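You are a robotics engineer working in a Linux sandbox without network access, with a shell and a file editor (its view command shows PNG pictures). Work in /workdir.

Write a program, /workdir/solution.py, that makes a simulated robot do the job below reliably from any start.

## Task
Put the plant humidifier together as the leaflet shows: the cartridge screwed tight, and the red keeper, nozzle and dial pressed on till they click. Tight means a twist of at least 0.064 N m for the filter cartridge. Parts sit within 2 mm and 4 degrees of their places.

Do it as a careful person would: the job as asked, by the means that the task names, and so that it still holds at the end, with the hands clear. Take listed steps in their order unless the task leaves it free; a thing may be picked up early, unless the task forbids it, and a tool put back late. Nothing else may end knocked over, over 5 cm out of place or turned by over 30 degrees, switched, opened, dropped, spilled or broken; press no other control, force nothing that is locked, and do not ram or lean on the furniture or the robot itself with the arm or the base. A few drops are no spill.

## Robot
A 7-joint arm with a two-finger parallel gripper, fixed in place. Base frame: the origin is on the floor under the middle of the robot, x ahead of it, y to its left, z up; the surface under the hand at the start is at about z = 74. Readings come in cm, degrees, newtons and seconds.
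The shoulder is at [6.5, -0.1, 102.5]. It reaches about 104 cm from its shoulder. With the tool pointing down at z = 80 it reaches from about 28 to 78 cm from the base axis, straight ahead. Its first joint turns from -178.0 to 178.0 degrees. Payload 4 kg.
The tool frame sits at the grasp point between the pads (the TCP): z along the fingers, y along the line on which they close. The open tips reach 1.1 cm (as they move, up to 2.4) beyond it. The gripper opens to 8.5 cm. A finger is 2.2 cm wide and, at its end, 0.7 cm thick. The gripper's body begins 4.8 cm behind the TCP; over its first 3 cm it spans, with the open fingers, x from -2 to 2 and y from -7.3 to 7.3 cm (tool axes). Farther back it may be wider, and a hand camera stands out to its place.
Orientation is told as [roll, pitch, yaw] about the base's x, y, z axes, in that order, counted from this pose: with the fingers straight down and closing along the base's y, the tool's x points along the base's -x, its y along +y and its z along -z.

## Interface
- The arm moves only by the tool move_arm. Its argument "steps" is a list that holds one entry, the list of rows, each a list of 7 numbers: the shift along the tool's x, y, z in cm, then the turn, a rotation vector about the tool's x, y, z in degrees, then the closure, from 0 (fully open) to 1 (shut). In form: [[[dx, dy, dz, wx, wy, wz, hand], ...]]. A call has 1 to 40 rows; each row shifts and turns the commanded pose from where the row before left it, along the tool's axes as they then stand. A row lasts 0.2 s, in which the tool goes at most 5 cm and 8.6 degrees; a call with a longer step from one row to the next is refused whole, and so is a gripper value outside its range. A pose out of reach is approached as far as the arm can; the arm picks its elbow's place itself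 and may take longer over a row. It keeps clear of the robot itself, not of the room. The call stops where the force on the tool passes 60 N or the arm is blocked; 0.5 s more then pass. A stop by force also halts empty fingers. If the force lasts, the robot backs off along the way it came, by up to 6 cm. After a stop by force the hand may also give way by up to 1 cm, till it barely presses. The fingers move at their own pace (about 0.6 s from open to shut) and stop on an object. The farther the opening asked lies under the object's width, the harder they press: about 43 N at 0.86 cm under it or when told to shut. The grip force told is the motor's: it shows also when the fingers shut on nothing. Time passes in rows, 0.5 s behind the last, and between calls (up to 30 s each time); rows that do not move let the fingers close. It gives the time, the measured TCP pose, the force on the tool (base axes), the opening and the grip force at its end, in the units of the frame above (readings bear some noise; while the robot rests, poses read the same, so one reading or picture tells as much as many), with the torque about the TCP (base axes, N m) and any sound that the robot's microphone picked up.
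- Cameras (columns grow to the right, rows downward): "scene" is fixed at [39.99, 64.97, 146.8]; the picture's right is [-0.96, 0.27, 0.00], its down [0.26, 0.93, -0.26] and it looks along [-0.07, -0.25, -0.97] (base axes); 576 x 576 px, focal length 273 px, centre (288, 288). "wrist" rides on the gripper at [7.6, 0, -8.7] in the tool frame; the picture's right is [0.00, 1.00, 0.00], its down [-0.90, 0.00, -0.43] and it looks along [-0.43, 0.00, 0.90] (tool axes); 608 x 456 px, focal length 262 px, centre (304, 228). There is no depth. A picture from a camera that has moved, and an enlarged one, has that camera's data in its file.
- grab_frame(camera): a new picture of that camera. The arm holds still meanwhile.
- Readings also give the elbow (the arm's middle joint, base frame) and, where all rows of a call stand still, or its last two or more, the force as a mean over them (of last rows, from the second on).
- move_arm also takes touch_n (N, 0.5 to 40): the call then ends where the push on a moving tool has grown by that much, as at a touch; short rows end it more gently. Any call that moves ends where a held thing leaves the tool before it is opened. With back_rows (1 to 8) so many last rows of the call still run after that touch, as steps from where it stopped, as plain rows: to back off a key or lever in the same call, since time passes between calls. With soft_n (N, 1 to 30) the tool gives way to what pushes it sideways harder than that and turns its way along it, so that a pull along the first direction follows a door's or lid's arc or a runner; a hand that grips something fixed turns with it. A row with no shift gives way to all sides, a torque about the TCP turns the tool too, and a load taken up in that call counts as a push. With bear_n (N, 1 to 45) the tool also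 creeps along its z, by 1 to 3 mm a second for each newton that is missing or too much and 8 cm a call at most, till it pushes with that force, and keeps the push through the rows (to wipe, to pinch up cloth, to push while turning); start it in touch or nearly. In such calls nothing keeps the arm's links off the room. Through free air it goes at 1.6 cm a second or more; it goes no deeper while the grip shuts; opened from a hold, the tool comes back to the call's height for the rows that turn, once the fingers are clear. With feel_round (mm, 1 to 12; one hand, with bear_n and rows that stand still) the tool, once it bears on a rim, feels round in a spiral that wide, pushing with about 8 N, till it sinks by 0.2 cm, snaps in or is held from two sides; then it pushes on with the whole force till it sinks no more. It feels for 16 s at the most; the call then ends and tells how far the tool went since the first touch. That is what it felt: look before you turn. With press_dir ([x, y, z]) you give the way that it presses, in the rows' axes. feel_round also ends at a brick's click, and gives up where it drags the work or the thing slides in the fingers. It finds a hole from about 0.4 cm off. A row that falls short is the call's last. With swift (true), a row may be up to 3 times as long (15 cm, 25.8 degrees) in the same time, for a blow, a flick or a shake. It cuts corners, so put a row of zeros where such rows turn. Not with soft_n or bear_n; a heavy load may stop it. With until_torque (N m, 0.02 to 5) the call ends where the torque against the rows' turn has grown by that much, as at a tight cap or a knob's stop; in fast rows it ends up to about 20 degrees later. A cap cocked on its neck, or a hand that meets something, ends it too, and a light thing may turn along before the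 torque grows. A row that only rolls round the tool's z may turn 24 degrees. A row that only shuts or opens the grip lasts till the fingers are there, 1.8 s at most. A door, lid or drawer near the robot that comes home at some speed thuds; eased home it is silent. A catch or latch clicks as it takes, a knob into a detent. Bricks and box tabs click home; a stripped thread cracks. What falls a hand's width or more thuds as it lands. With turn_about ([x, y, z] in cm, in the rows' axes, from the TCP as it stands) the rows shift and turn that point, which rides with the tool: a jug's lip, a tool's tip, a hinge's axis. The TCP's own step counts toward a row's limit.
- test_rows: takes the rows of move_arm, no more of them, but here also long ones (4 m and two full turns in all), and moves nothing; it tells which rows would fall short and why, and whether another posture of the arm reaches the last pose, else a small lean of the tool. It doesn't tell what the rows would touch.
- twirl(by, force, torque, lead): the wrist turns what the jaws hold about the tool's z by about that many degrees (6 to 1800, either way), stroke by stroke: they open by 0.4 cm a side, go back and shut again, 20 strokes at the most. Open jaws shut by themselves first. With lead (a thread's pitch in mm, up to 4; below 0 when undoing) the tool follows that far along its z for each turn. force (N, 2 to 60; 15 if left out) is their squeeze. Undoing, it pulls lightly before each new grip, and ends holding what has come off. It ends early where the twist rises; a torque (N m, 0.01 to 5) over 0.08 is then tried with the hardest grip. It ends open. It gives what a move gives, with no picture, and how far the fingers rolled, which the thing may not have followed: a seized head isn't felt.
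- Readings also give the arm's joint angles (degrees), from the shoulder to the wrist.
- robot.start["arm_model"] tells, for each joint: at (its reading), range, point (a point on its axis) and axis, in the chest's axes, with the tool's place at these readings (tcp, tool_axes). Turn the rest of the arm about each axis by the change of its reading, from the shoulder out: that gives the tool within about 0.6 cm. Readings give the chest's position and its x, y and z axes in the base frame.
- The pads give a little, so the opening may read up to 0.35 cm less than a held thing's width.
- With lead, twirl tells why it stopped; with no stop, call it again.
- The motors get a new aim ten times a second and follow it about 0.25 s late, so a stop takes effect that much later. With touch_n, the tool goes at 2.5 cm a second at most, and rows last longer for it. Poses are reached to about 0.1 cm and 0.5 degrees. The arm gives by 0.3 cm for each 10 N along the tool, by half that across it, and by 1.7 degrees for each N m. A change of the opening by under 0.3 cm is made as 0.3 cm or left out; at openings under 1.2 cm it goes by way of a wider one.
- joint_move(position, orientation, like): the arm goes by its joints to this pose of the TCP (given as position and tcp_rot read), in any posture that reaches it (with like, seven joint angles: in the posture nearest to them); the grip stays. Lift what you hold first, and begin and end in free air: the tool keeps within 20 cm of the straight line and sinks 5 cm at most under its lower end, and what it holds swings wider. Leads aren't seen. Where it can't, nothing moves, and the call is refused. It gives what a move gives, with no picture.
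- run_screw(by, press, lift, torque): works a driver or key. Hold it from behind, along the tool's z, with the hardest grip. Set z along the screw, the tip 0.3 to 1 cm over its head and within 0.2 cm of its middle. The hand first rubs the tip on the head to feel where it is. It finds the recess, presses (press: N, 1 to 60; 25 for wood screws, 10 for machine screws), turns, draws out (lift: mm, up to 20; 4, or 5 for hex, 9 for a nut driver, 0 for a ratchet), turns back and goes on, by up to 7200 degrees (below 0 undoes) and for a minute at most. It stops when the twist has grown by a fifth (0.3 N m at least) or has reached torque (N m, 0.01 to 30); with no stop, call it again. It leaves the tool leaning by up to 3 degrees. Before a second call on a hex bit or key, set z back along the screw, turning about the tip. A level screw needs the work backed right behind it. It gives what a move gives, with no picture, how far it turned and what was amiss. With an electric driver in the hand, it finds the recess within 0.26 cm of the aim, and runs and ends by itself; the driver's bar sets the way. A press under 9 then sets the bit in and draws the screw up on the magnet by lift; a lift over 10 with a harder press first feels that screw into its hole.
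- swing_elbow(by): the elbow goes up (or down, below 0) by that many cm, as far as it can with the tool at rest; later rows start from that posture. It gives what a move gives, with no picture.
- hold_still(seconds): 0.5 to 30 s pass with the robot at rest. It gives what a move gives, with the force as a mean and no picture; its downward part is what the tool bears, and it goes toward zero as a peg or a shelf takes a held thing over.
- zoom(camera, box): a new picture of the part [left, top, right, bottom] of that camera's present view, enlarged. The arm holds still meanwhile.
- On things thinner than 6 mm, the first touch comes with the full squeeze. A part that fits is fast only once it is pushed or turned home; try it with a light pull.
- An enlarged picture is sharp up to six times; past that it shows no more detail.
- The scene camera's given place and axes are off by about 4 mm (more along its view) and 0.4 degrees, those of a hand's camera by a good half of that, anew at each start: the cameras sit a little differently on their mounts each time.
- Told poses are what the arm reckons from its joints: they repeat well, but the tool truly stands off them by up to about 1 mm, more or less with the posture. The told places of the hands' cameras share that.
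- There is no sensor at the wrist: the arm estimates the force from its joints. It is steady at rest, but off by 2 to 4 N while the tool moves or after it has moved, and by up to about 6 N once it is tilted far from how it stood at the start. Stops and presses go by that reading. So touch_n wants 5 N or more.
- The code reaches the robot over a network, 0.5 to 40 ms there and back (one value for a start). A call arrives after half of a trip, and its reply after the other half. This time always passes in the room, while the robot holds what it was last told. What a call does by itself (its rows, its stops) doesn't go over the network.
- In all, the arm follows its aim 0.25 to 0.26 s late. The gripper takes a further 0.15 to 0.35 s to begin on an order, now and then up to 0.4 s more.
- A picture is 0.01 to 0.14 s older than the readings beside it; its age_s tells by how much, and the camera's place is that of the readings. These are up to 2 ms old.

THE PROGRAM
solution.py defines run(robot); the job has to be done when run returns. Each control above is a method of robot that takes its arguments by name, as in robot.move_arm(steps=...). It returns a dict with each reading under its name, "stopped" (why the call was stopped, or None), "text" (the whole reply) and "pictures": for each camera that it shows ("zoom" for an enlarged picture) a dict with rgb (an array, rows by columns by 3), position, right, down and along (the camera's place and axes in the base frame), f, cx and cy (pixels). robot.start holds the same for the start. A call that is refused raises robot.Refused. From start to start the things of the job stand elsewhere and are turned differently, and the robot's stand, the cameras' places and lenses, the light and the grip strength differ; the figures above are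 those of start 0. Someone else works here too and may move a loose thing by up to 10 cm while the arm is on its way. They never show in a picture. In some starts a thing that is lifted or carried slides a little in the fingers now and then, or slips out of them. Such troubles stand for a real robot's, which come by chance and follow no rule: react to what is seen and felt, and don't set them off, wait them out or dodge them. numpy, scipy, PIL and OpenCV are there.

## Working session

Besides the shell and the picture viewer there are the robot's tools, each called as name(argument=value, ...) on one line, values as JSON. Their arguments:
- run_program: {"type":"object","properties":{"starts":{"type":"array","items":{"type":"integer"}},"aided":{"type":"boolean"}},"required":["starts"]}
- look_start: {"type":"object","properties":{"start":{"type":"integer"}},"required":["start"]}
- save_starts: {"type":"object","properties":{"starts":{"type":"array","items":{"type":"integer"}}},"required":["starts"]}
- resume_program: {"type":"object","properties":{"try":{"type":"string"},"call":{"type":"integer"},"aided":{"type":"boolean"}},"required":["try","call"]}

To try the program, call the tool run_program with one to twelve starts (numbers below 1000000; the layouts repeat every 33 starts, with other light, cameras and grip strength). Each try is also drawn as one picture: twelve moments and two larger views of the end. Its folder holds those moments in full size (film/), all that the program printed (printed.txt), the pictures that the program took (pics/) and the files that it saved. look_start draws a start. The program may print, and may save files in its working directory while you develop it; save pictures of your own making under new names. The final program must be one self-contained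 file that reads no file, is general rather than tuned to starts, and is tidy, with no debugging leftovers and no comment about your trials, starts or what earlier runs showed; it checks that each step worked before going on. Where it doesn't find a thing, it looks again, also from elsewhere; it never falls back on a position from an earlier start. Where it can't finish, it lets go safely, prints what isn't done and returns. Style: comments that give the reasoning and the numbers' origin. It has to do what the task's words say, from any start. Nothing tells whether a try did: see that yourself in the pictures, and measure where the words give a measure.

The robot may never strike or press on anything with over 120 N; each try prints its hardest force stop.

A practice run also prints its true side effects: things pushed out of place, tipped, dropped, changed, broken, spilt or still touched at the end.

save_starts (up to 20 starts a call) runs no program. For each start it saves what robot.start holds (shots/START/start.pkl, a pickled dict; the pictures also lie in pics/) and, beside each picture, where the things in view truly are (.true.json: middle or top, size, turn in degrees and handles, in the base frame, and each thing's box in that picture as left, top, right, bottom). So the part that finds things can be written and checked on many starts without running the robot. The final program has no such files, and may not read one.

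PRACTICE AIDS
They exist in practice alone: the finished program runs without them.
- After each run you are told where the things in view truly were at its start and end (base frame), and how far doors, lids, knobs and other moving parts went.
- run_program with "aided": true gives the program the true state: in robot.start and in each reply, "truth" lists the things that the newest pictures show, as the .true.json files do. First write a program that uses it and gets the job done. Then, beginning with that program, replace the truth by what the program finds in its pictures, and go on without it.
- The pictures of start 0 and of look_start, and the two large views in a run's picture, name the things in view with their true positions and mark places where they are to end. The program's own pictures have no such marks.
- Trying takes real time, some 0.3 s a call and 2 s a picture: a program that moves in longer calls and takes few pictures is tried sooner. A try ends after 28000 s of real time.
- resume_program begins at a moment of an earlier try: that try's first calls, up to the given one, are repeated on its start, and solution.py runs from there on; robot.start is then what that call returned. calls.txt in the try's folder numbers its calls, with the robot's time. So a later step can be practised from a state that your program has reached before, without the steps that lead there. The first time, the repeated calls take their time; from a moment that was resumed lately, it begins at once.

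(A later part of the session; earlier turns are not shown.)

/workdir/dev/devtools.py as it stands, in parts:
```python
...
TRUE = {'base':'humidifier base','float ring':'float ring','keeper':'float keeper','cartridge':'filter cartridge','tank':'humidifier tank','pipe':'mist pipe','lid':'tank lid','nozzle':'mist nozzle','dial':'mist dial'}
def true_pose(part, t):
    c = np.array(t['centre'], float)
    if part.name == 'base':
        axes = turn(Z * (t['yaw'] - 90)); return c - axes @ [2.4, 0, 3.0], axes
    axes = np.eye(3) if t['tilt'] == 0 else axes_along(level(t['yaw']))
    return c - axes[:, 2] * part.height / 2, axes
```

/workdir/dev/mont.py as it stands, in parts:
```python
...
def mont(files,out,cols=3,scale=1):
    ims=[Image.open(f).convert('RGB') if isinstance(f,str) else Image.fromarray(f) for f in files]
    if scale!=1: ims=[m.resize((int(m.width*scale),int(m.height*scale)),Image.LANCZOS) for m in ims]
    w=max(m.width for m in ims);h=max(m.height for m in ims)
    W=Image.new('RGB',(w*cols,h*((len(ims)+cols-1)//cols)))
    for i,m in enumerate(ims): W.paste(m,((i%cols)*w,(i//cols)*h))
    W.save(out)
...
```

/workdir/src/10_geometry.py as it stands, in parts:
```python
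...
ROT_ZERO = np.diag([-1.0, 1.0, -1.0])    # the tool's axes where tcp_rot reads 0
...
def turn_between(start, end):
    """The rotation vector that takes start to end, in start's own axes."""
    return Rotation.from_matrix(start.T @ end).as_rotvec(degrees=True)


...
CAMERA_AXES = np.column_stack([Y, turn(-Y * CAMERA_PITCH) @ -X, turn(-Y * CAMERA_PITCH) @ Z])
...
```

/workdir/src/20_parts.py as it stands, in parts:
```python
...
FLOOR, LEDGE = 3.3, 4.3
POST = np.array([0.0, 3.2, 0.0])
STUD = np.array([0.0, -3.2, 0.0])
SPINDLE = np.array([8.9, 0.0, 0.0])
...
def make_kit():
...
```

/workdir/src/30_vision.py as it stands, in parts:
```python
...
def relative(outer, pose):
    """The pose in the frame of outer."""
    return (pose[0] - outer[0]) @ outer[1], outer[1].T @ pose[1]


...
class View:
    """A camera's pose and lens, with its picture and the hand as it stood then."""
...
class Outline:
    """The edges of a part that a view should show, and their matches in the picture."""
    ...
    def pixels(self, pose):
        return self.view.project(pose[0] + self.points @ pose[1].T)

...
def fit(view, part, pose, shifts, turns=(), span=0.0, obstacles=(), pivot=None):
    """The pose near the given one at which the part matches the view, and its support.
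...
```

```bash
cd /workdir && cat src/50_arm.py src/60_bench.py dev/devtools.py dev/build.sh dev/e4.py dev/mont.py
```

```text
# --------------------------------------------------------------------------
# The robot
# --------------------------------------------------------------------------

class Arm:
    """The robot's controls in terms of poses, with its latest readings."""

    def __init__(self, robot):
        self.robot = robot
        self.mount = (CAMERA_AT, CAMERA_AXES)    # the wrist camera in the tool frame
        self.lens = {k: robot.start["pictures"]["wrist"][k] for k in ("f", "cx", "cy")}
        self.heard = ""
        self.note(robot.start)
        self.aim = self.pose                     # rows count from the commanded pose
        self.asked = self.width

    def note(self, reply):
        self.reply, self.width = reply, reply["grip_width"]
        self.force = np.array(reply["ft_force"])
        axes = Rotation.from_euler("xyz", reply["tcp_rot"], degrees=True).as_matrix() @ ROT_ZERO
        self.pose = np.array(reply["position"]), axes
        self.heard += reply["text"].lower()
        log_reply(reply)  #DEV
        return reply["stopped"]

    def call(self, control, **arguments):
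        """Run a control that leaves the arm's aim wherever it ends."""
        log_call(control, arguments)  #DEV
        stopped = self.note(getattr(self.robot, control)(**arguments))
        self.aim = self.pose
        return stopped

    def follow(self, poses, **options):
        """Move through the poses, one row each; gives the reason if that was stopped."""
        closure = float(np.clip(1.0 - self.asked / WIDEST, 0.0, 1.0))
        for first in range(0, len(poses), 40):
            rows, last = [], self.aim
            for pose in poses[first:first + 40]:
                step = [*relative(last, pose)[0], *turn_between(last[1], pose[1])]
                rows.append([round(float(v), 5) for v in step] + [closure])
                last = pose
            stopped = self.call("move_arm", steps=[rows], **options)
            if stopped:
                return stopped
            if "bear_n" not in options:
                self.aim = last
        return None

    def shift(self, by, step=1.0, **options):
        """Move straight, by so much a row."""
        count = max(1, int(np.ceil(norm(by) / step)))
        point, axes = self.aim
        return self.follow([(point + by * (i + 1) / count, axes) for i in range(count)], **options)

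    def rest(self):
        """Let the arm settle: it creeps for about half a second after a call."""
        self.note(self.robot.hold_still(seconds=0.7))

    def trim(self, goal, within=0.05):
        """Steer by the readings onto a pose close by; the joints stick by about 0.1 cm."""
        for gain in (1.0, 1.0, 0.7, 0.7, 0.5):
            miss, twist = goal[0] - self.pose[0], turn_between(self.pose[1], goal[1])
            if norm(miss * [1, 1, 0.5]) < within and norm(twist[:2]) < 0.4:
                break
            twist *= norm(twist[:2]) > 0.3
            target = self.aim[0] + gain * miss, self.aim[1] @ turn(gain * twist)
            self.follow(poses_along(self.aim, target, 0.5, 2.0))
            self.rest()

    def jaws(self, opening):
        self.asked = float(np.clip(opening, 0.0, WIDEST))
        self.follow([self.aim])

    def jump(self, pose):
        """Go by the joints, into the posture with the elbow on top."""
        angles = Rotation.from_matrix(pose[1] @ ROT_ZERO.T).as_euler("xyz", degrees=True)
        return self.call("joint_move", position=pose[0].tolist(), orientation=angles.tolist(),
                         like=posture(*pose).tolist())

    def wrist_view(self, picture):
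        return View(picture, compose(self.pose, self.mount), self.pose, self.width)

    def snap(self):
        """The wrist camera's whole picture."""
        return self.wrist_view(self.robot.grab_frame(camera="wrist")["pictures"]["wrist"])

    def close_up(self, points, margin):
        """An enlarged wrist picture that shows the points with a margin in cm round them."""
        lens = self.wrist_view(self.lens)
        points = np.atleast_2d(points)
        pixels, size = lens.project(points), 2 * lens.centre
        need = np.ptp(pixels, axis=0) / 2 + margin * lens.scale(points.mean(axis=0))
        half = size / 2 * np.clip((2 * need / size).max(), 1 / 6, 1.0)    # sharp up to six times
        middle = np.clip((pixels.min(axis=0) + pixels.max(axis=0)) / 2, half, size - half)
        box = [int(round(v)) for v in (*(middle - half), *(middle + half))]
        return self.wrist_view(self.robot.zoom(camera="wrist", box=box)["pictures"]["zoom"])


# --------------------------------------------------------------------------
# What stands on the bench, and ways through it
# --------------------------------------------------------------------------

def within_reach(pose):
    """The pose, drawn towards the shoulder as far as the arm needs; None if that fails."""
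    inward = -level(outward(pose[0]))
    for pull in np.arange(0.0, 30.0, 0.5):
        if posture(pose[0] + pull * inward, pose[1]) is not None:
            return pose[0] + pull * inward, pose[1]
    return None


class Bench:
    def __init__(self):
        self.top = 74.0    # the task's figure; measured later with the camera's mount
        self.kit = make_kit()
        self.boards = []
        self.clutter = []

    def table(self, points):
        return points[..., 2] - self.top

    def things(self, *skipped):
        """The parts and the leaflets, as obstacles."""
        found = [p for p in self.kit.values() if p.pose is not None and p not in skipped]
        boxes = [control_box(p.pose) for p in found if p.name == "base"]
        return [p.obstacle() for p in found] + boxes + self.boards

    def route(self, start, goal, balls, obstacles, margin, step):
        """Poses from start to goal: up, across and down, as low as keeps the margin."""
        def room(poses):
            return clearance(np.vstack([placed(balls, pose) for pose in poses]), obstacles)

        # Close to its ends a way cannot be freer than they are.
        needs = [min(margin, room([start])) - 0.15, margin - 0.15, min(margin, room([goal])) - 0.15]
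        for height in np.arange(max(start[0][2], goal[0][2]), self.top + 44.0, 2.0):
            tops = [within_reach((p[0] * [1, 1, 0] + height * Z, p[1])) for p in (start, goal)]
            if None in tops:
                continue
            corners, way = [start, *tops, goal], []
            for a, b, need in zip(corners, corners[1:], needs):
                leg = [within_reach(pose) for pose in poses_along(a, b, 1.0, 4.0)]
                if None in leg or room(leg) < need:
                    break
                leg = [within_reach(pose) or pose for pose in poses_along(a, b, step, 7.0)]
                way += [*leg, b, b]    # the arm lags, and would cut the corner without a pause
            else:
                return way[:-2]
        raise Trouble("no free way for the hand")

    def viewpoint(self, target, distance, opening, skipped=(), side=None, slant=0.0):
        """A free pose whose camera faces the target, from above or slanted from a side."""
        best = None
        obstacles, balls = [self.table, *self.things(), *self.clutter], hand_balls(opening)
        eye = target + distance * (Z if side is None else turn(np.cross(Z, side) * slant) @ Z)
        if hidden(target[None], eye, self.things(*skipped), -0.7)[0] and side is not None:
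            return None
        for heading in outward(target) + np.arange(-150, 151, 15):
            for tilt in np.arange(-10, 56, 5):
                axes = hand_axes(heading, tilt)
                pose = eye - axes @ CAMERA_AT, axes
                # Where the target would show: the fingers fill the picture's lower part.
                seen = unit((target - eye) @ axes @ CAMERA_AXES)
                joints = posture(*pose)
                if joints is None or seen[2] < 0.82 or seen[1] > 0.2:
                    continue
                cost = strain(joints) + 4 * (1 - seen[2])
                if (best is None or cost < best[0]) and clearance(placed(balls, pose), obstacles) > 2:
                    best = cost, pose


import pickle, time, os
from PIL import Image
np.set_printoptions(suppress=True, precision=2, linewidth=200)
VERBOSE = False
_known = {'stopped','text','t','position','tcp_rot','ft_force','moment','grip_width','grip_force','joint angles','elbow','chest position','chest axes','pictures','truth','arm_model',"joints allow a turn about the tool's z of"}
def log_call(control, arguments):
    if VERBOSE: print('   >', control, {k: (len(v[0]) if k == 'steps' else v) for k, v in arguments.items()})
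def log_reply(r):
    extra = {k: v for k, v in r.items() if k not in _known}
    if VERBOSE or extra or r['stopped']:
        print('   <', r['t'], r['position'], r['tcp_rot'], 'F', r['ft_force'], 'M', r['moment'], 'w', r['grip_width'], r['grip_force'], r['stopped'] or '', extra or '')
_count = [0]
def keep(view, name, **more):
    _count[0] += 1
    pickle.dump(dict(view={k: v for k, v in view.__dict__.items() if k in ('rgb','f','centre','camera','hand','opening')}, **more), open('k%03d_%s.pkl' % (_count[0], name.replace(' ', '_')), 'wb'))
TRUE = {'base':'humidifier base','float ring':'float ring','keeper':'float keeper','cartridge':'filter cartridge','tank':'humidifier tank','pipe':'mist pipe','lid':'tank lid','nozzle':'mist nozzle','dial':'mist dial'}
def true_pose(part, t):
    c = np.array(t['centre'], float)
    if part.name == 'base':
        axes = turn(Z * (t['yaw'] - 90)); return c - axes @ [2.4, 0, 3.0], axes
    axes = np.eye(3) if t['tilt'] == 0 else axes_along(level(t['yaw']))
    return c - axes[:, 2] * part.height / 2, axes
#!/bin/bash
# build.sh [experiment.py]  -> dev build;  build.sh final -> clean build
cd /workdir
if [ "$1" = final ]; then cat src/*.py | grep -v '#DEV' > solution.py; else cat src/*.py dev/devtools.py ${1:+dev/$1} > solution.py; fi
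python3 -m py_compile solution.py
def run(robot):
    arm=Arm(robot); bench=Bench()
    T={t['name']:t for t in robot.start['truth']}
    sc=View(robot.start['pictures']['scene']); az=outward(sc.on_level(sc.centre,74))
    for i,d in enumerate((-40,-20,0,20,40)):
        axes=hand_axes(az+d,30); pose=SHOULDER*[1,1,0]+52*level(az+d)+Z*114-axes@CAMERA_AT,axes
        if i==0: arm.jump(pose)
        else: arm.follow(poses_along(arm.aim,pose,4,7))
        arm.rest(); r=robot.grab_frame(camera='wrist'); keep(arm.wrist_view(r['pictures']['wrist']),'survey')
        T.update({t['name']:t for t in r['truth']})
    for n,p in bench.kit.items(): p.pose=true_pose(p,T[TRUE[n]])
    pickle.dump(T,open('truth.pkl','wb'))
    def go(pose):
        t=time.time()
        way=bench.route(arm.aim,pose,hand_balls(arm.width),[bench.table,*bench.things()],2,3.5); t=time.time()-t
        arm.follow(way); arm.rest()
        if norm(arm.pose[0]-pose[0])>.3 or abs(arm.reply['joint angles'][2])>30 or t>2: print('miss',arm.pose[0]-pose[0],arm.reply['joint angles'],posture(*pose),t)
    for n,p in bench.kit.items():
        c=p.point(Z*(p.height/2 if n not in('pipe','tank') else p.height-1))
        inn=-level(outward(c)); side=np.cross(Z,inn)
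        views=[(None,0),(unit(inn+.5*side),32)]
        if n=='base': views+=[(unit(inn*.3-side),28),(-inn,15)]
        if n=='cartridge': views=[(None,0),(p.axis,30),(-p.axis,30)]
        for s,sl in views:
            pose=bench.viewpoint(c,22 if p.radius>3 else 20,8.5,(p,),s,sl)
            if pose is None: print('no view',n,s); continue
            try: go(pose)
            except Trouble as e: print(n,e); continue
            pts=placed(p.balls(),p.pose)[:,:3]
            keep(arm.close_up(pts,1.7),n)
import sys
from PIL import Image
def mont(files,out,cols=3,scale=1):
    ims=[Image.open(f).convert('RGB') if isinstance(f,str) else Image.fromarray(f) for f in files]
    if scale!=1: ims=[m.resize((int(m.width*scale),int(m.height*scale)),Image.LANCZOS) for m in ims]
    w=max(m.width for m in ims);h=max(m.height for m in ims)
    W=Image.new('RGB',(w*cols,h*((len(ims)+cols-1)//cols)))
    for i,m in enumerate(ims): W.paste(m,((i%cols)*w,(i//cols)*h))
    W.save(out)
if __name__=='__main__':
    mont(sys.argv[4:],sys.argv[1],int(sys.argv[2]),float(sys.argv[3]))
```

```bash
cd /workdir && ls runs/006_start1 runs/006_start4 && cat > dev/off.py <<'EOF'
# offline helper: loads the source files into a namespace
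import glob, pickle, sys, os, time
src=''.join(open(f).read() for f in sorted(glob.glob('/workdir/src/*.py')))+open('/workdir/dev/devtools.py').read()
exec(compile(src,'src','exec'))
sys.path.insert(0,'/workdir/dev')
from mont import mont
def load(f):
    d=pickle.load(open(f,'rb')); v=View.__new__(View); v.__dict__.update(d['view']); return v
EOF
python3 - <<'EOF'
exec(open('/workdir/dev/off.py').read())
fs=sorted(glob.glob('/workdir/runs/006_start1/k*.pkl'))
mont([load(f).rgb for f in fs[:5]],'/workdir/v/a.png',3,1)
mont([load(f).rgb for f in fs[5:]],'/workdir/v/b.png',5,0.6)
print(fs)
EOF
```

```text
runs/006_start1:
calls.txt
film
film.png
k001_survey.pkl
k002_survey.pkl
k003_survey.pkl
k004_survey.pkl
k005_survey.pkl
k006_base.pkl
k007_base.pkl
k008_base.pkl
k009_base.pkl
k010_float_ring.pkl
k011_float_ring.pkl
k012_keeper.pkl
k013_keeper.pkl
k014_cartridge.pkl
k015_cartridge.pkl
k016_cartridge.pkl
k017_tank.pkl
k018_tank.pkl
k019_pipe.pkl
k020_pipe.pkl
k021_lid.pkl
k022_lid.pkl
k023_nozzle.pkl
k024_nozzle.pkl
k025_dial.pkl
k026_dial.pkl
pics
printed.txt
solution.py
truth.pkl

runs/006_start4:
calls.txt
film
film.png
k001_survey.pkl
k002_survey.pkl
k003_survey.pkl
k004_survey.pkl
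k005_survey.pkl
k006_base.pkl
k007_base.pkl
k008_base.pkl
k009_base.pkl
k010_float_ring.pkl
k011_float_ring.pkl
k012_keeper.pkl
k013_keeper.pkl
k014_cartridge.pkl
k015_cartridge.pkl
k016_cartridge.pkl
k017_tank.pkl
k018_tank.pkl
k019_pipe.pkl
k020_pipe.pkl
k021_lid.pkl
k022_lid.pkl
k023_nozzle.pkl
k024_nozzle.pkl
k025_dial.pkl
k026_dial.pkl
pics
printed.txt
solution.py
truth.pkl
['/workdir/runs/006_start1/k001_survey.pkl', '/workdir/runs/006_start1/k002_survey.pkl', '/workdir/runs/006_start1/k003_survey.pkl', '/workdir/runs/006_start1/k004_survey.pkl', '/workdir/runs/006_start1/k005_survey.pkl', '/workdir/runs/006_start1/k006_base.pkl', '/workdir/runs/006_start1/k007_base.pkl', '/workdir/runs/006_start1/k008_base.pkl', '/workdir/runs/006_start1/k009_base.pkl', '/workdir/runs/006_start1/k010_float_ring.pkl', '/workdir/runs/006_start1/k011_float_ring.pkl', '/workdir/runs/006_start1/k012_keeper.pkl', '/workdir/runs/006_start1/k013_keeper.pkl', '/workdir/runs/006_start1/k014_cartridge.pkl', '/workdir/runs/006_start1/k015_cartridge.pkl', '/workdir/runs/006_start1/k016_cartridge.pkl', '/workdir/runs/006_start1/k017_tank.pkl', '/workdir/runs/006_start1/k018_tank.pkl', '/workdir/runs/006_start1/k019_pipe.pkl', '/workdir/runs/006_start1/k020_pipe.pkl', '/workdir/runs/006_start1/k021_lid.pkl', '/workdir/runs/006_start1/k022_lid.pkl', '/workdir/runs/006_start1/k023_nozzle.pkl', '/workdir/runs/006_start1/k024_nozzle.pkl', '/workdir/runs/006_start1/k025_dial.pkl', '/workdir/runs/006_start1/k026_dial.pkl']
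```

View /workdir/v/a.png

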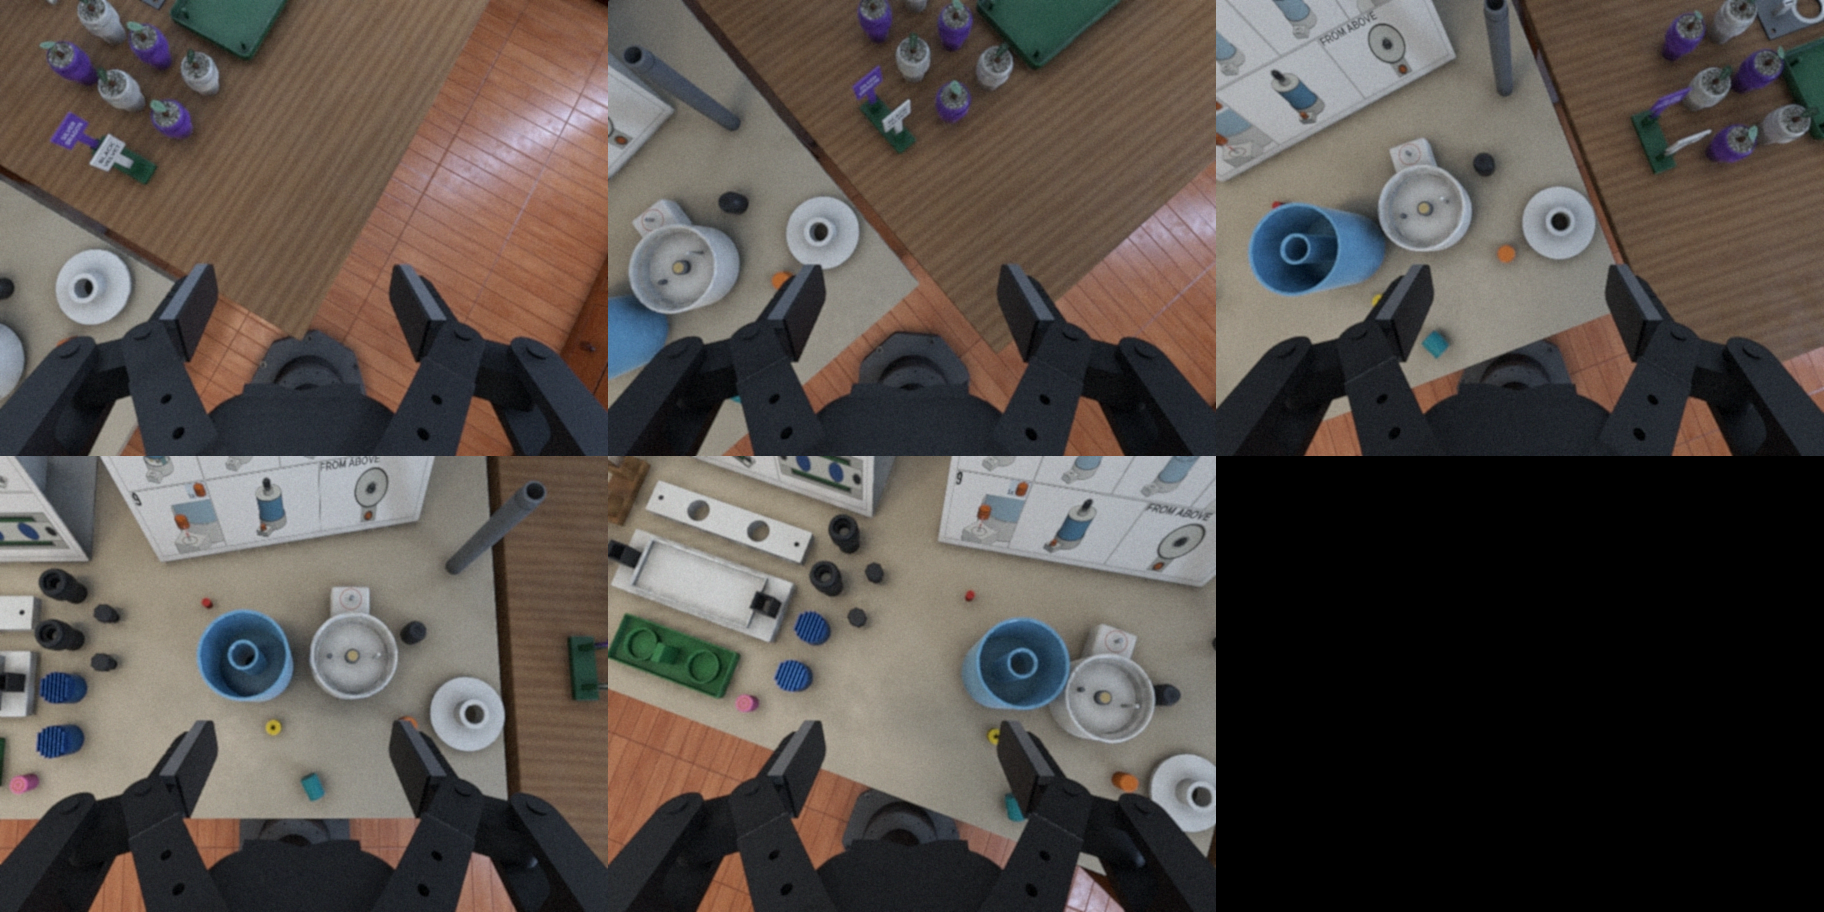

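View /workdir/v/b.png

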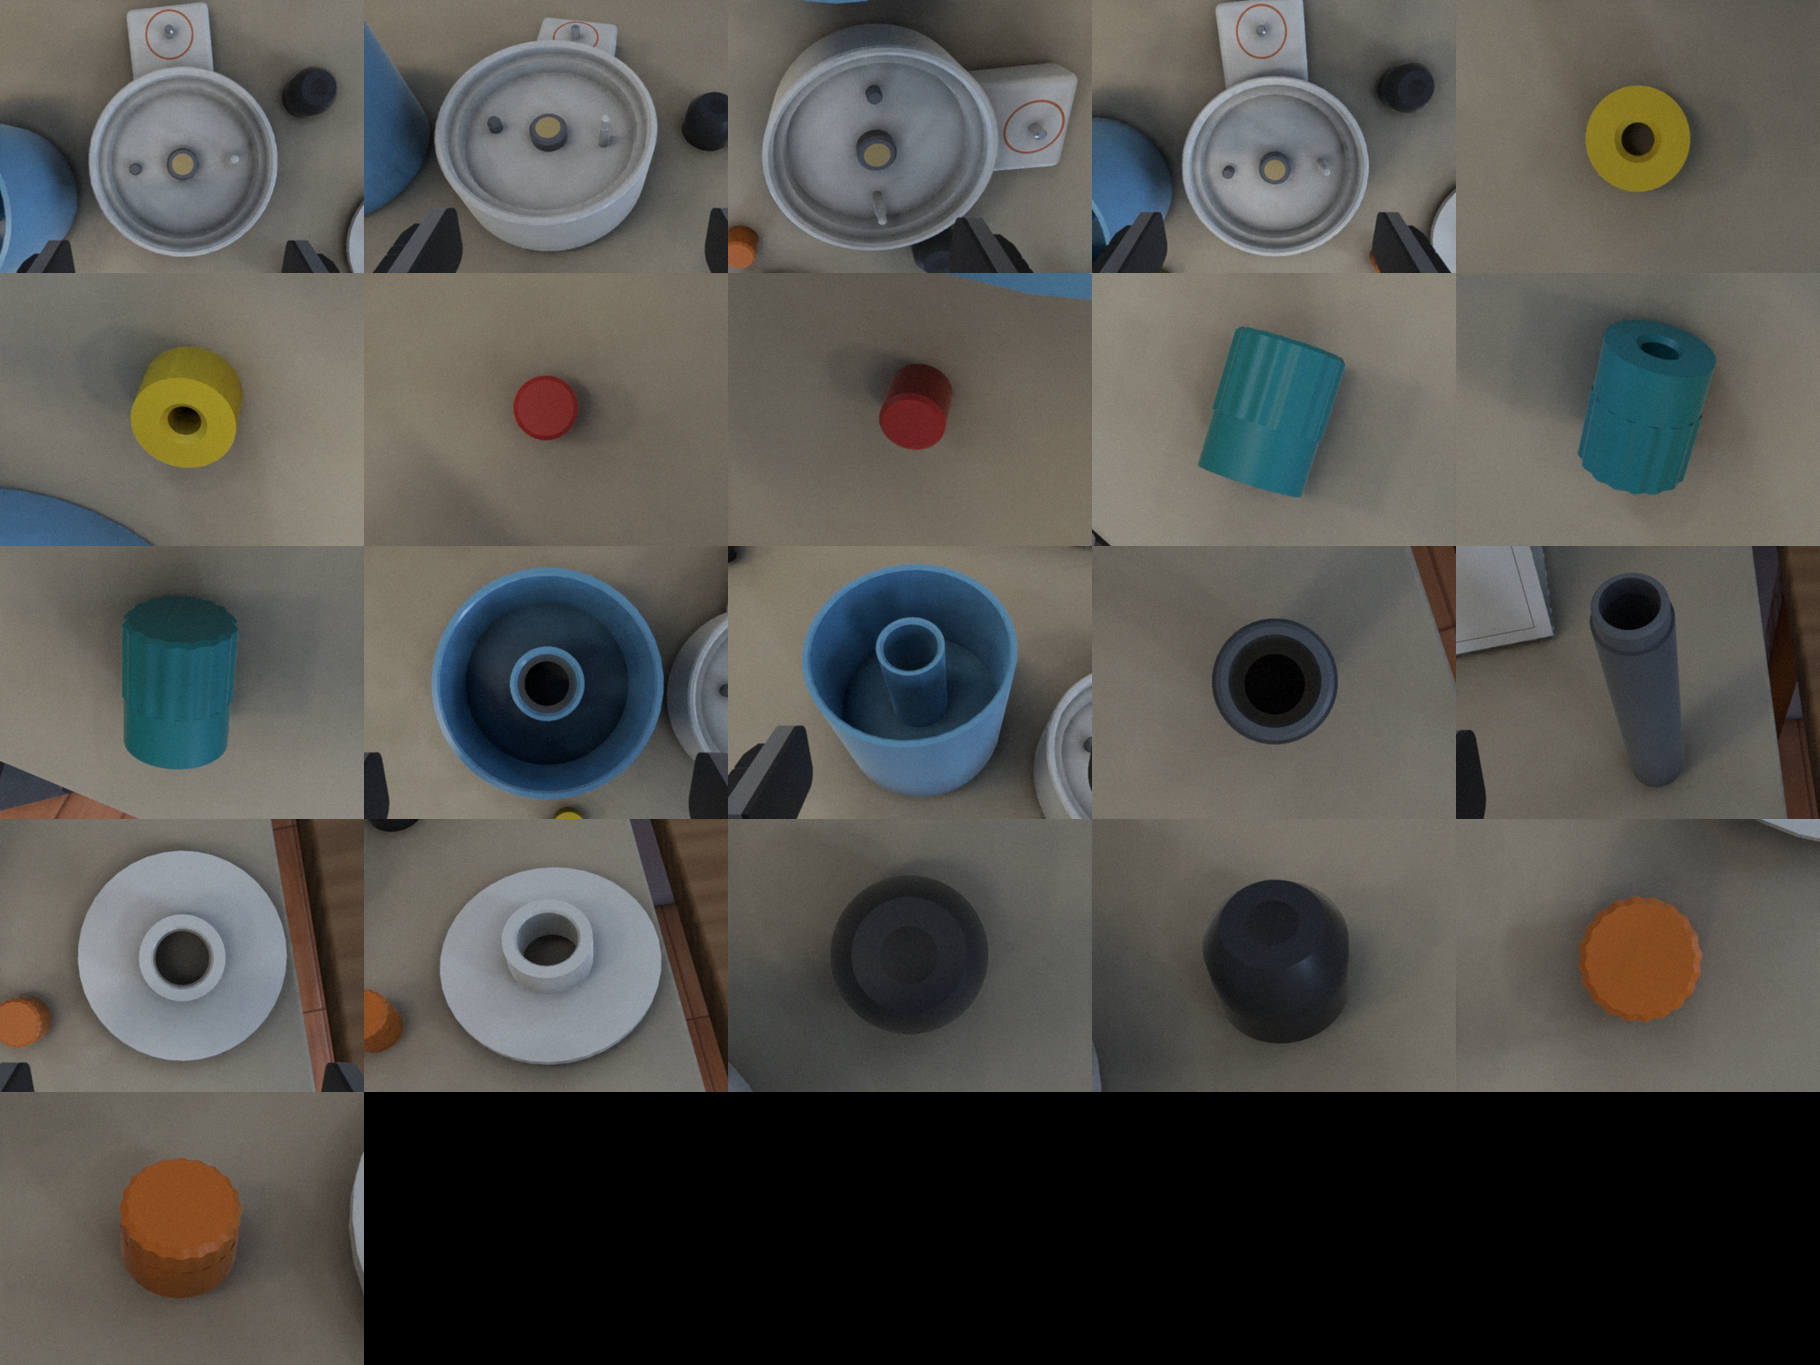

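```bash
cd /workdir && sed -i 's/^POST = np.array(\[0.0, 3.2, 0.0\])/POST = np.array([0.0, -3.2, 0.0])/; s/^STUD = np.array(\[0.0, -3.2, 0.0\])/STUD = np.array([0.0, 3.2, 0.0])/' src/20_parts.py && sed -i "s/^_known = {/_known = {'mean force',/" dev/devtools.py && cat >> dev/off.py <<'EOF'
def overlay(view,part,pose,obstacles=(),k=1.0,img=None,col=(255,0,255)):
    im=cv2.resize(view.rgb,None,fx=k,fy=k,interpolation=cv2.INTER_CUBIC) if img is None else img
    o=Outline(view,part,pose,obstacles)
    for p in o.pixels(pose):
        cv2.circle(im,(int(round((p[0]*k-.5)*16)),int(round((p[1]*k-.5)*16))),14,col,-1,cv2.LINE_AA,4)
    return im
def bright(im,g=1.0):
    return np.clip(im.astype(np.float32)*g,0,255).astype(np.uint8)
EOF
cat > dev/t_fit.py <<'EOF'
exec(open('/workdir/dev/off.py').read())
d=sys.argv[1]
T=pickle.load(open(d+'/truth.pkl','rb')); kit=make_kit()
ims=[]
for f in sorted(glob.glob(d+'/k*.pkl'))[5:]:
    n=f.split('/')[-1][5:-4].replace('_',' '); p=kit[n]; v=load(f); tp=true_pose(p,T[TRUE[n]])
    t=time.time()
    turns=[Z*5] if n in('base','cartridge') else []
    pose,s=fit(v,p,(tp[0]+[.4,-.3,0],tp[1]),[X,Y],turns,span=1.0)
    pose2,s2=fit(v,p,pose,[X,Y,Z],turns)
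    print('%-11s'%n,pose[0]-tp[0],'%.2f'%s,turn_between(tp[1],pose[1]),pose2[0]-tp[0],'%.2f'%s2,'%.2fs'%(time.time()-t))
    ims.append(overlay(v,p,pose2))
mont(ims[:12],'/workdir/v/a.png',4,.8); mont(ims[12:],'/workdir/v/b.png',3,1)
EOF
python3 dev/t_fit.py runs/006_start4; python3 dev/t_fit.py runs/006_start1
```

```text
base        [ 0.07 -0.03  0.  ] 0.51 [0.   0.   0.21] [0.09 0.02 0.25] 0.76 0.23s
base        [0.07 0.13 0.  ] 0.48 [0.   0.   0.19] [ 0.06 -0.01  0.21] 0.72 0.21s
base        [0.04 0.13 0.  ] 0.50 [0.   0.   0.47] [-0.03  0.23  0.2 ] 0.75 0.22s
base        [ 0.09 -0.02  0.  ] 0.48 [0.  0.  0.1] [0.13 0.05 0.26] 0.75 0.21s
float ring  [0.13 0.01 0.  ] 0.63 [0. 0. 0.] [0.13 0.01 0.27] 0.72 0.07s
float ring  [0.12 0.09 0.  ] 0.50 [0. 0. 0.] [ 0.04 -0.08  0.29] 0.80 0.07s
keeper      [ 0.12 -0.06  0.  ] 0.92 [0. 0. 0.] [ 0.12 -0.07  0.23] 0.92 0.06s
keeper      [-0.06 -0.11  0.  ] 0.76 [0. 0. 0.] [-0.1  -0.17  0.13] 0.76 0.06s
cartridge   [0.15 0.06 0.  ] 0.32 [-0.1  0.   0. ] [0.14 0.07 0.2 ] 0.41 0.08s
cartridge   [ 0.08 -0.25  0.  ] 0.28 [0.3 0.  0. ] [ 0.09 -0.27  0.06] 0.27 0.08s
cartridge   [ 0.09 -0.01  0.  ] 0.30 [-0.11  0.    0.  ] [0.07 0.02 0.05] 0.30 0.09s
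tank        [0.05 0.01 0.  ] 0.48 [0. 0. 0.] [0.08 0.03 0.22] 0.81 0.11s
tank        [0.03 0.01 0.  ] 0.66 [0. 0. 0.] [ 0.02 -0.06  0.21] 0.76 0.11s
pipe        [ 0.04 -0.07  0.  ] 0.47 [0. 0. 0.] [ 0.05 -0.09  0.24] 0.80 0.08s
pipe        [0.14 0.06 0.  ] 0.67 [0. 0. 0.] [ 0.05 -0.07  0.24] 0.78 0.08s
lid         [ 0.06 -0.04  0.  ] 0.59 [0. 0. 0.] [ 0.07 -0.03  0.21] 0.80 0.08s
lid         [0.03 0.01 0.  ] 0.54 [0. 0. 0.] [-0.01 -0.06  0.2 ] 0.80 0.08s
nozzle      [0.03 0.02 0.  ] 0.28 [0. 0. 0.] [0.02 0.02 0.07] 0.31 0.06s
nozzle      [0.08 0.06 0.  ] 0.41 [0. 0. 0.] [0.07 0.04 0.02] 0.47 0.07s
dial        [ 0.13 -0.07  0.  ] 0.47 [0. 0. 0.] [ 0.13 -0.07  0.08] 0.46 0.06s
dial        [0.04 0.07 0.  ] 0.36 [0. 0. 0.] [0.02 0.02 0.09] 0.37 0.08s
base        [-0.06 -0.24  0.  ] 0.44 [0.   0.   0.42] [-0.05 -0.25 -0.14] 0.48 0.22s
base        [-0.07 -0.09  0.  ] 0.41 [ 0.    0.   -0.08] [-0.05  0.   -0.15] 0.48 0.22s
base        [-0.01 -0.2   0.  ] 0.43 [0.   0.   0.31] [ 0.03 -0.22 -0.09] 0.47 0.22s
base        [-0.14 -0.18  0.  ] 0.45 [0.   0.   0.06] [-0.15 -0.19 -0.1 ] 0.49 0.22s
float ring  [-0.   -0.06  0.  ] 0.47 [0. 0. 0.] [-0.02 -0.08 -0.51] 0.65 0.07s
float ring  [-0.17 -0.12  0.  ] 0.44 [0. 0. 0.] [-0.13 -0.   -0.19] 0.45 0.07s
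keeper      [-0.02  0.02  0.  ] 0.53 [0. 0. 0.] [-0.01  0.04 -0.58] 0.88 0.06s
keeper      [-0.14 -0.08  0.  ] 0.49 [0. 0. 0.] [-0.09  0.26 -0.59] 0.79 0.06s
cartridge   [-0.11 -0.07  0.  ] 0.36 [-1.41  0.    0.  ] [-0.11 -0.08 -0.07] 0.36 0.08s
cartridge   [-0.22 -0.08  0.  ] 0.38 [-0.61  0.    0.  ] [-0.21 -0.03 -0.12] 0.41 0.08s
cartridge   [-0.05  0.07  0.  ] 0.43 [0.14 0.   0.  ] [-0.05  0.06 -0.01] 0.42 0.09s
tank        [ 0.21 -0.05  0.  ] 0.42 [0. 0. 0.] [ 0.19 -0.05 -0.09] 0.44 0.11s
tank        [0.08 0.16 0.  ] 0.43 [0. 0. 0.] [ 0.11  0.25 -0.21] 0.55 0.11s
pipe        [-0.01 -0.05  0.  ] 0.53 [0. 0. 0.] [-0.01 -0.05 -0.05] 0.52 0.08s
pipe        [ 0.04 -0.04  0.  ] 0.42 [0. 0. 0.] [ 0.21  0.22 -0.54] 0.79 0.08s
lid         [0.06 0.01 0.  ] 0.45 [0. 0. 0.] [ 0.08  0.01 -0.23] 0.50 0.08s
lid         [ 0.02 -0.23  0.  ] 0.34 [0. 0. 0.] [ 0.09 -0.18 -0.16] 0.41 0.08s
nozzle      [-0.01  0.02  0.  ] 0.40 [0. 0. 0.] [ 0.    0.03 -0.18] 0.49 0.06s
nozzle      [ 0.01 -0.02  0.  ] 0.44 [0. 0. 0.] [ 0.02  0.02 -0.06] 0.45 0.07s
dial        [-0.11 -0.09  0.  ] 0.37 [0. 0. 0.] [-0.11 -0.1   0.1 ] 0.38 0.06s
dial        [0.03 0.04 0.  ] 0.46 [0. 0. 0.] [ 0.05  0.06 -0.06] 0.45 0.08s
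```

View /workdir/v/a.png

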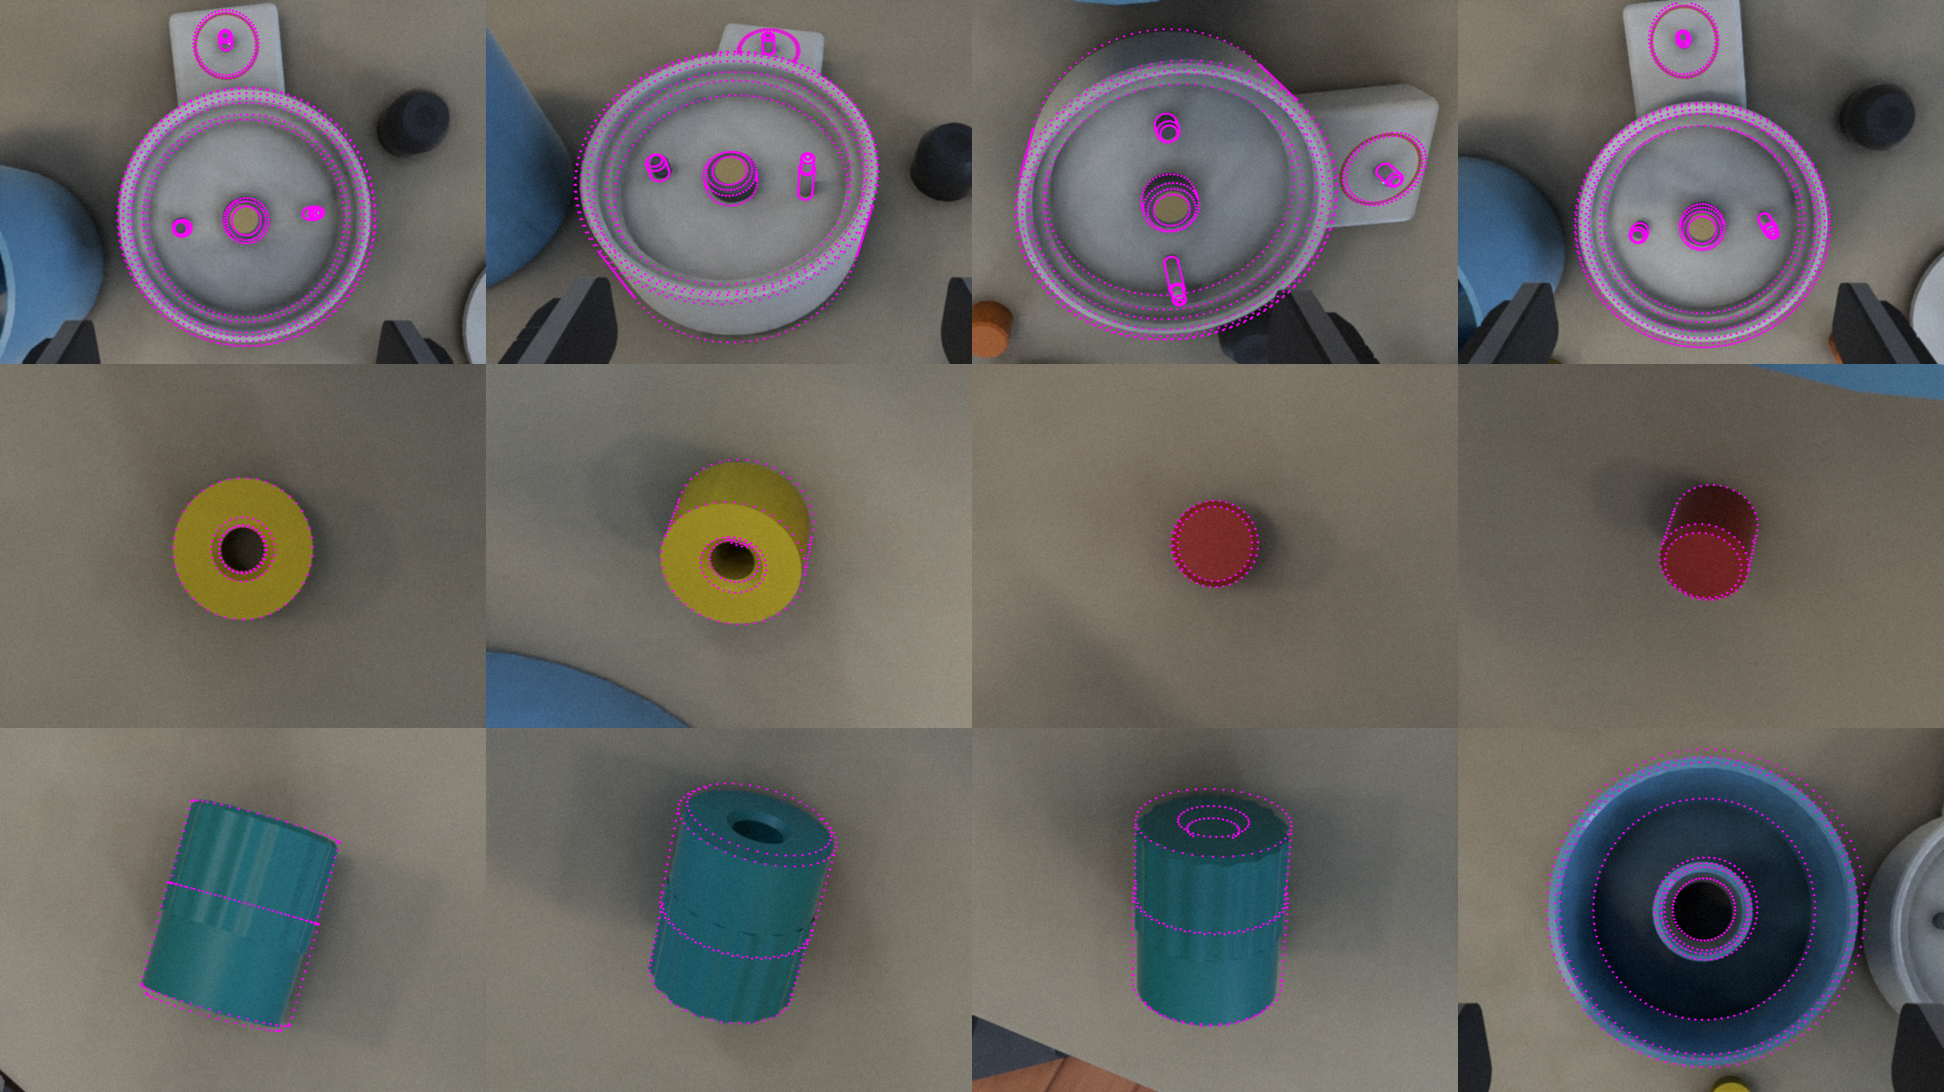

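View /workdir/v/b.png

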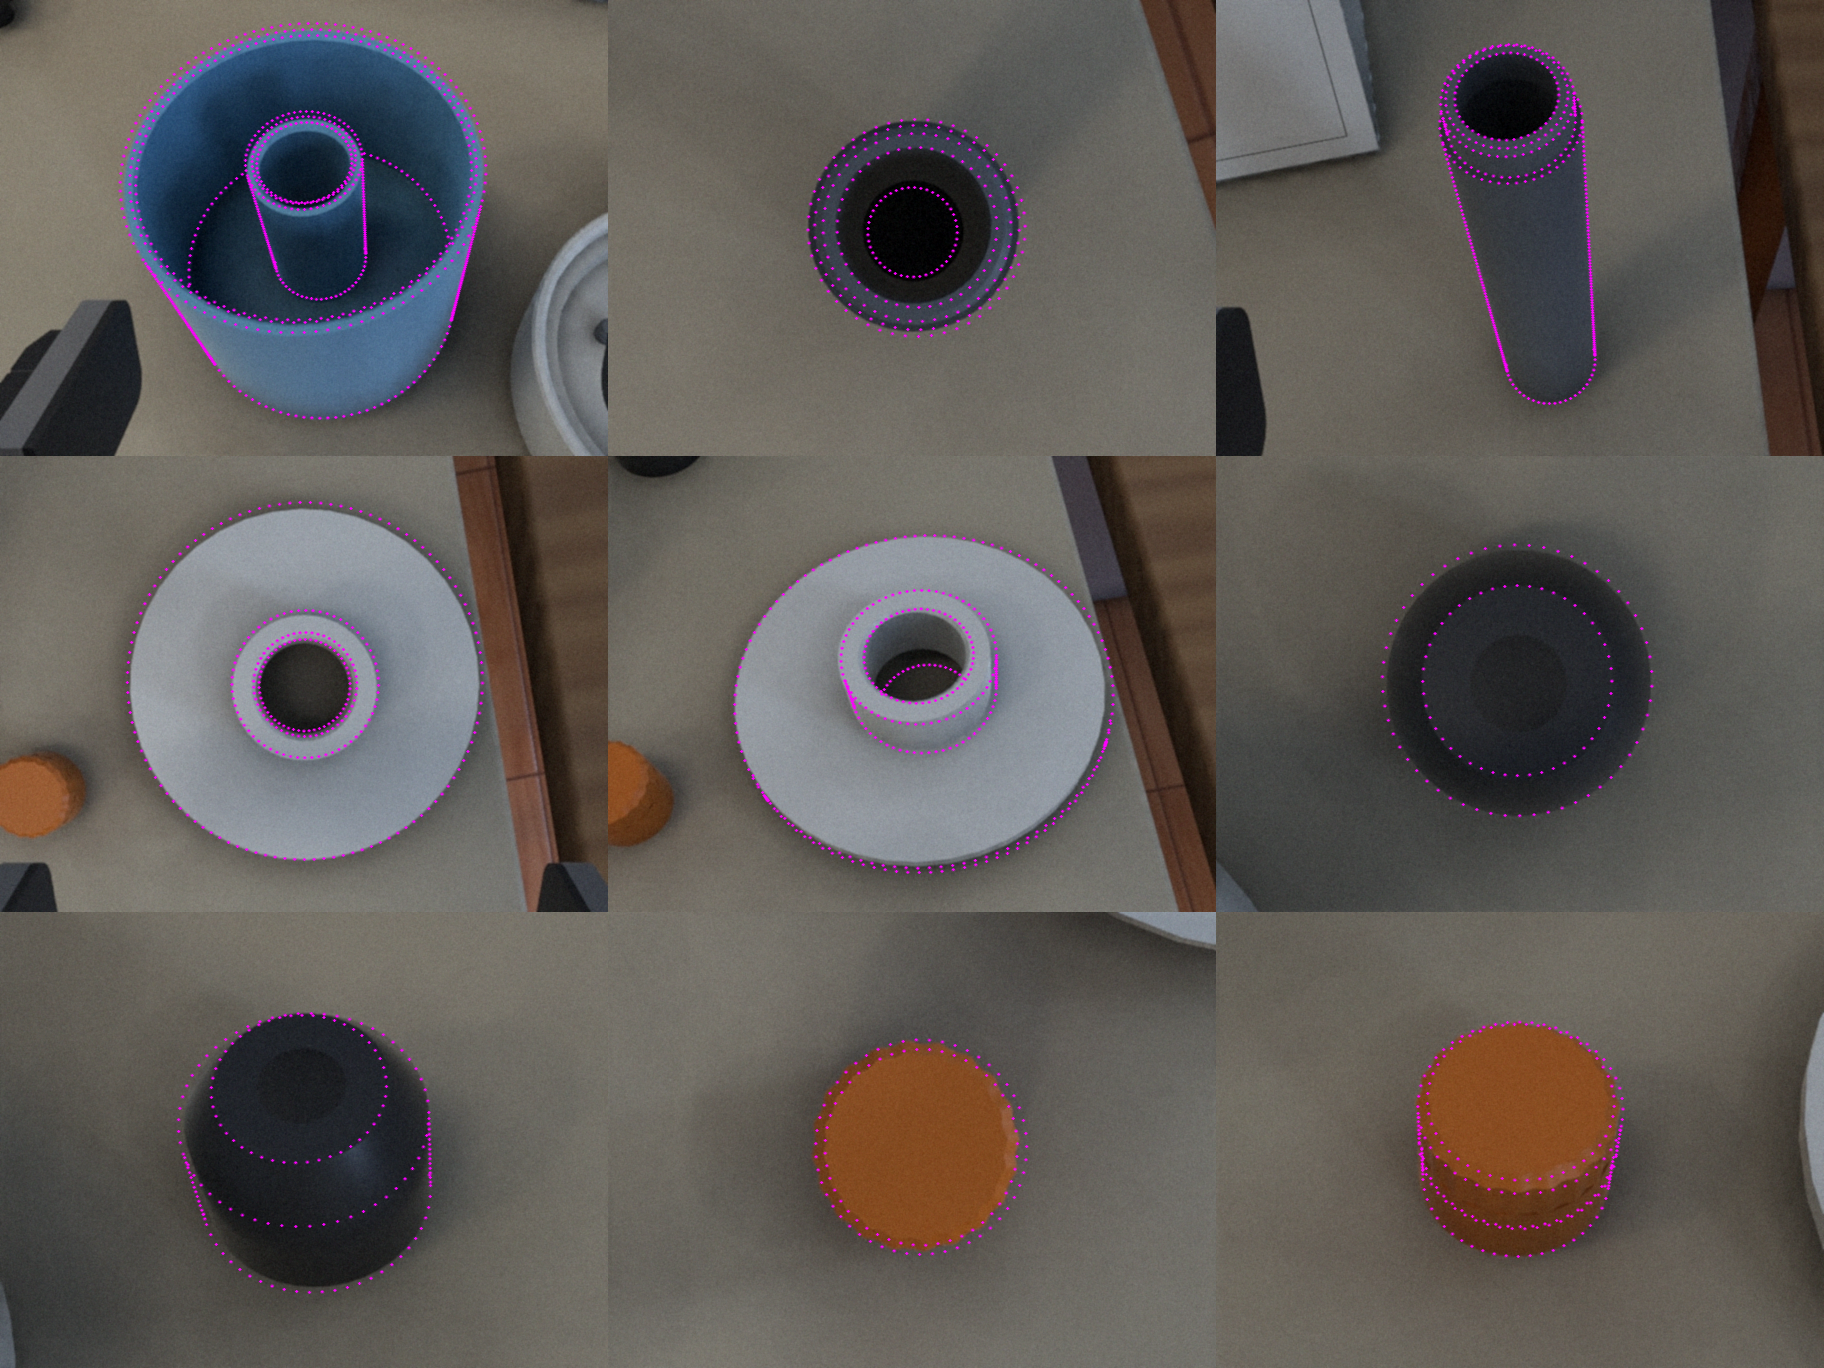

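```bash
cd /workdir && cat > dev/t_mount.py <<'EOF'
exec(open('/workdir/dev/off.py').read())
import json
for s in range(20):
    st=pickle.load(open(f'shots/{s}/start.pkl','rb'))
    axes = Rotation.from_euler("xyz", st["tcp_rot"], degrees=True).as_matrix() @ ROT_ZERO
    pose=np.array(st['position']),axes
    v=View(st['pictures']['wrist']); m=relative(pose,v.camera)
    print(s,m[0],turn_between(CAMERA_AXES,m[1]),v.f,v.centre,v.rgb.shape,st['chest position'])
T=pickle.load(open('runs/006_start1/truth.pkl','rb'));print(T['filter cartridge'])
T=pickle.load(open('runs/006_start4/truth.pkl','rb'));print(T['filter cartridge'])
EOF
python3 dev/t_mount.py
```

```text
0 [ 7.53  0.08 -8.88] [0.07 0.06 0.  ] 261.7 [304. 228.] (456, 608, 3) [-0.02, 0.01, 102.48]
1 [ 7.67  0.03 -8.86] [-0.07 -0.11 -0.01] 261.7 [304. 228.] (456, 608, 3) [0.01, -0.01, 102.47]
2 [ 7.57  0.04 -8.81] [-0.08  0.04 -0.07] 261.7 [304. 228.] (456, 608, 3) [-0.01, -0.0, 102.47]
3 [ 7.49 -0.05 -8.86] [-0.04  0.14  0.  ] 261.7 [304. 228.] (456, 608, 3) [0.01, 0.01, 102.48]
4 [ 7.62  0.   -8.82] [ 0.06 -0.01  0.05] 261.7 [304. 228.] (456, 608, 3) [-0.01, -0.01, 102.49]
5 [ 7.63 -0.04 -8.85] [ 0.04  0.08 -0.02] 261.7 [304. 228.] (456, 608, 3) [-0.0, -0.0, 102.47]
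6 [ 7.57 -0.09 -8.91] [ 0.1   0.12 -0.05] 261.7 [304. 228.] (456, 608, 3) [0.0, 0.0, 102.47]
7 [ 7.62  0.03 -8.87] [-0.05  0.05  0.03] 261.7 [304. 228.] (456, 608, 3) [-0.0, -0.01, 102.47]
8 [ 7.56 -0.03 -8.82] [ 0.16 -0.04  0.06] 261.7 [304. 228.] (456, 608, 3) [-0.01, -0.0, 102.47]
9 [ 7.52 -0.04 -8.83] [-0.01  0.06  0.01] 261.7 [304. 228.] (456, 608, 3) [-0.01, -0.0, 102.48]
10 [ 7.5   0.04 -8.84] [ 0.08 -0.03  0.09] 261.7 [304. 228.] (456, 608, 3) [0.01, -0.01, 102.48]
11 [ 7.62 -0.05 -8.81] [-0.01 -0.04  0.11] 261.7 [304. 228.] (456, 608, 3) [-0.0, 0.0, 102.48]
12 [ 7.55 -0.08 -8.88] [-0.01 -0.01  0.04] 261.7 [304. 228.] (456, 608, 3) [0.0, -0.01, 102.49]
13 [ 7.53  0.01 -8.84] [-0.12  0.08 -0.05] 261.7 [304. 228.] (456, 608, 3) [-0.01, -0.01, 102.48]
14 [ 7.65  0.02 -8.89] [0.03 0.04 0.13] 261.7 [304. 228.] (456, 608, 3) [-0.01, 0.02, 102.47]
15 [ 7.61  0.05 -8.84] [ 0.03 -0.01 -0.04] 261.7 [304. 228.] (456, 608, 3) [0.01, -0.01, 102.47]
16 [ 7.6  -0.08 -8.84] [ 0.08 -0.04  0.08] 261.7 [304. 228.] (456, 608, 3) [-0.0, -0.0, 102.48]
17 [ 7.59 -0.07 -8.87] [-0.09  0.09 -0.06] 261.7 [304. 228.] (456, 608, 3) [-0.01, -0.02, 102.48]
18 [ 7.56 -0.07 -8.89] [ 0.11 -0.06  0.07] 261.7 [304. 228.] (456, 608, 3) [-0.01, 0.02, 102.5]
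19 [ 7.54  0.06 -8.84] [ 0.08 -0.09 -0.  ] 261.7 [304. 228.] (456, 608, 3) [0.01, 0.01, 102.47]
{'name': 'filter cartridge', 'centre': [35.2, 27.2, 75.3], 'size': [2.6, 2.6, 3.2], 'yaw': -109.0, 'tilt': 90, 'foot_top_z': [74.0, 76.6]}
{'name': 'filter cartridge', 'centre': [39.1, 40.7, 75.3], 'size': [2.6, 2.6, 3.2], 'yaw': -57.0, 'tilt': 90, 'foot_top_z': [74.0, 76.6]}
```

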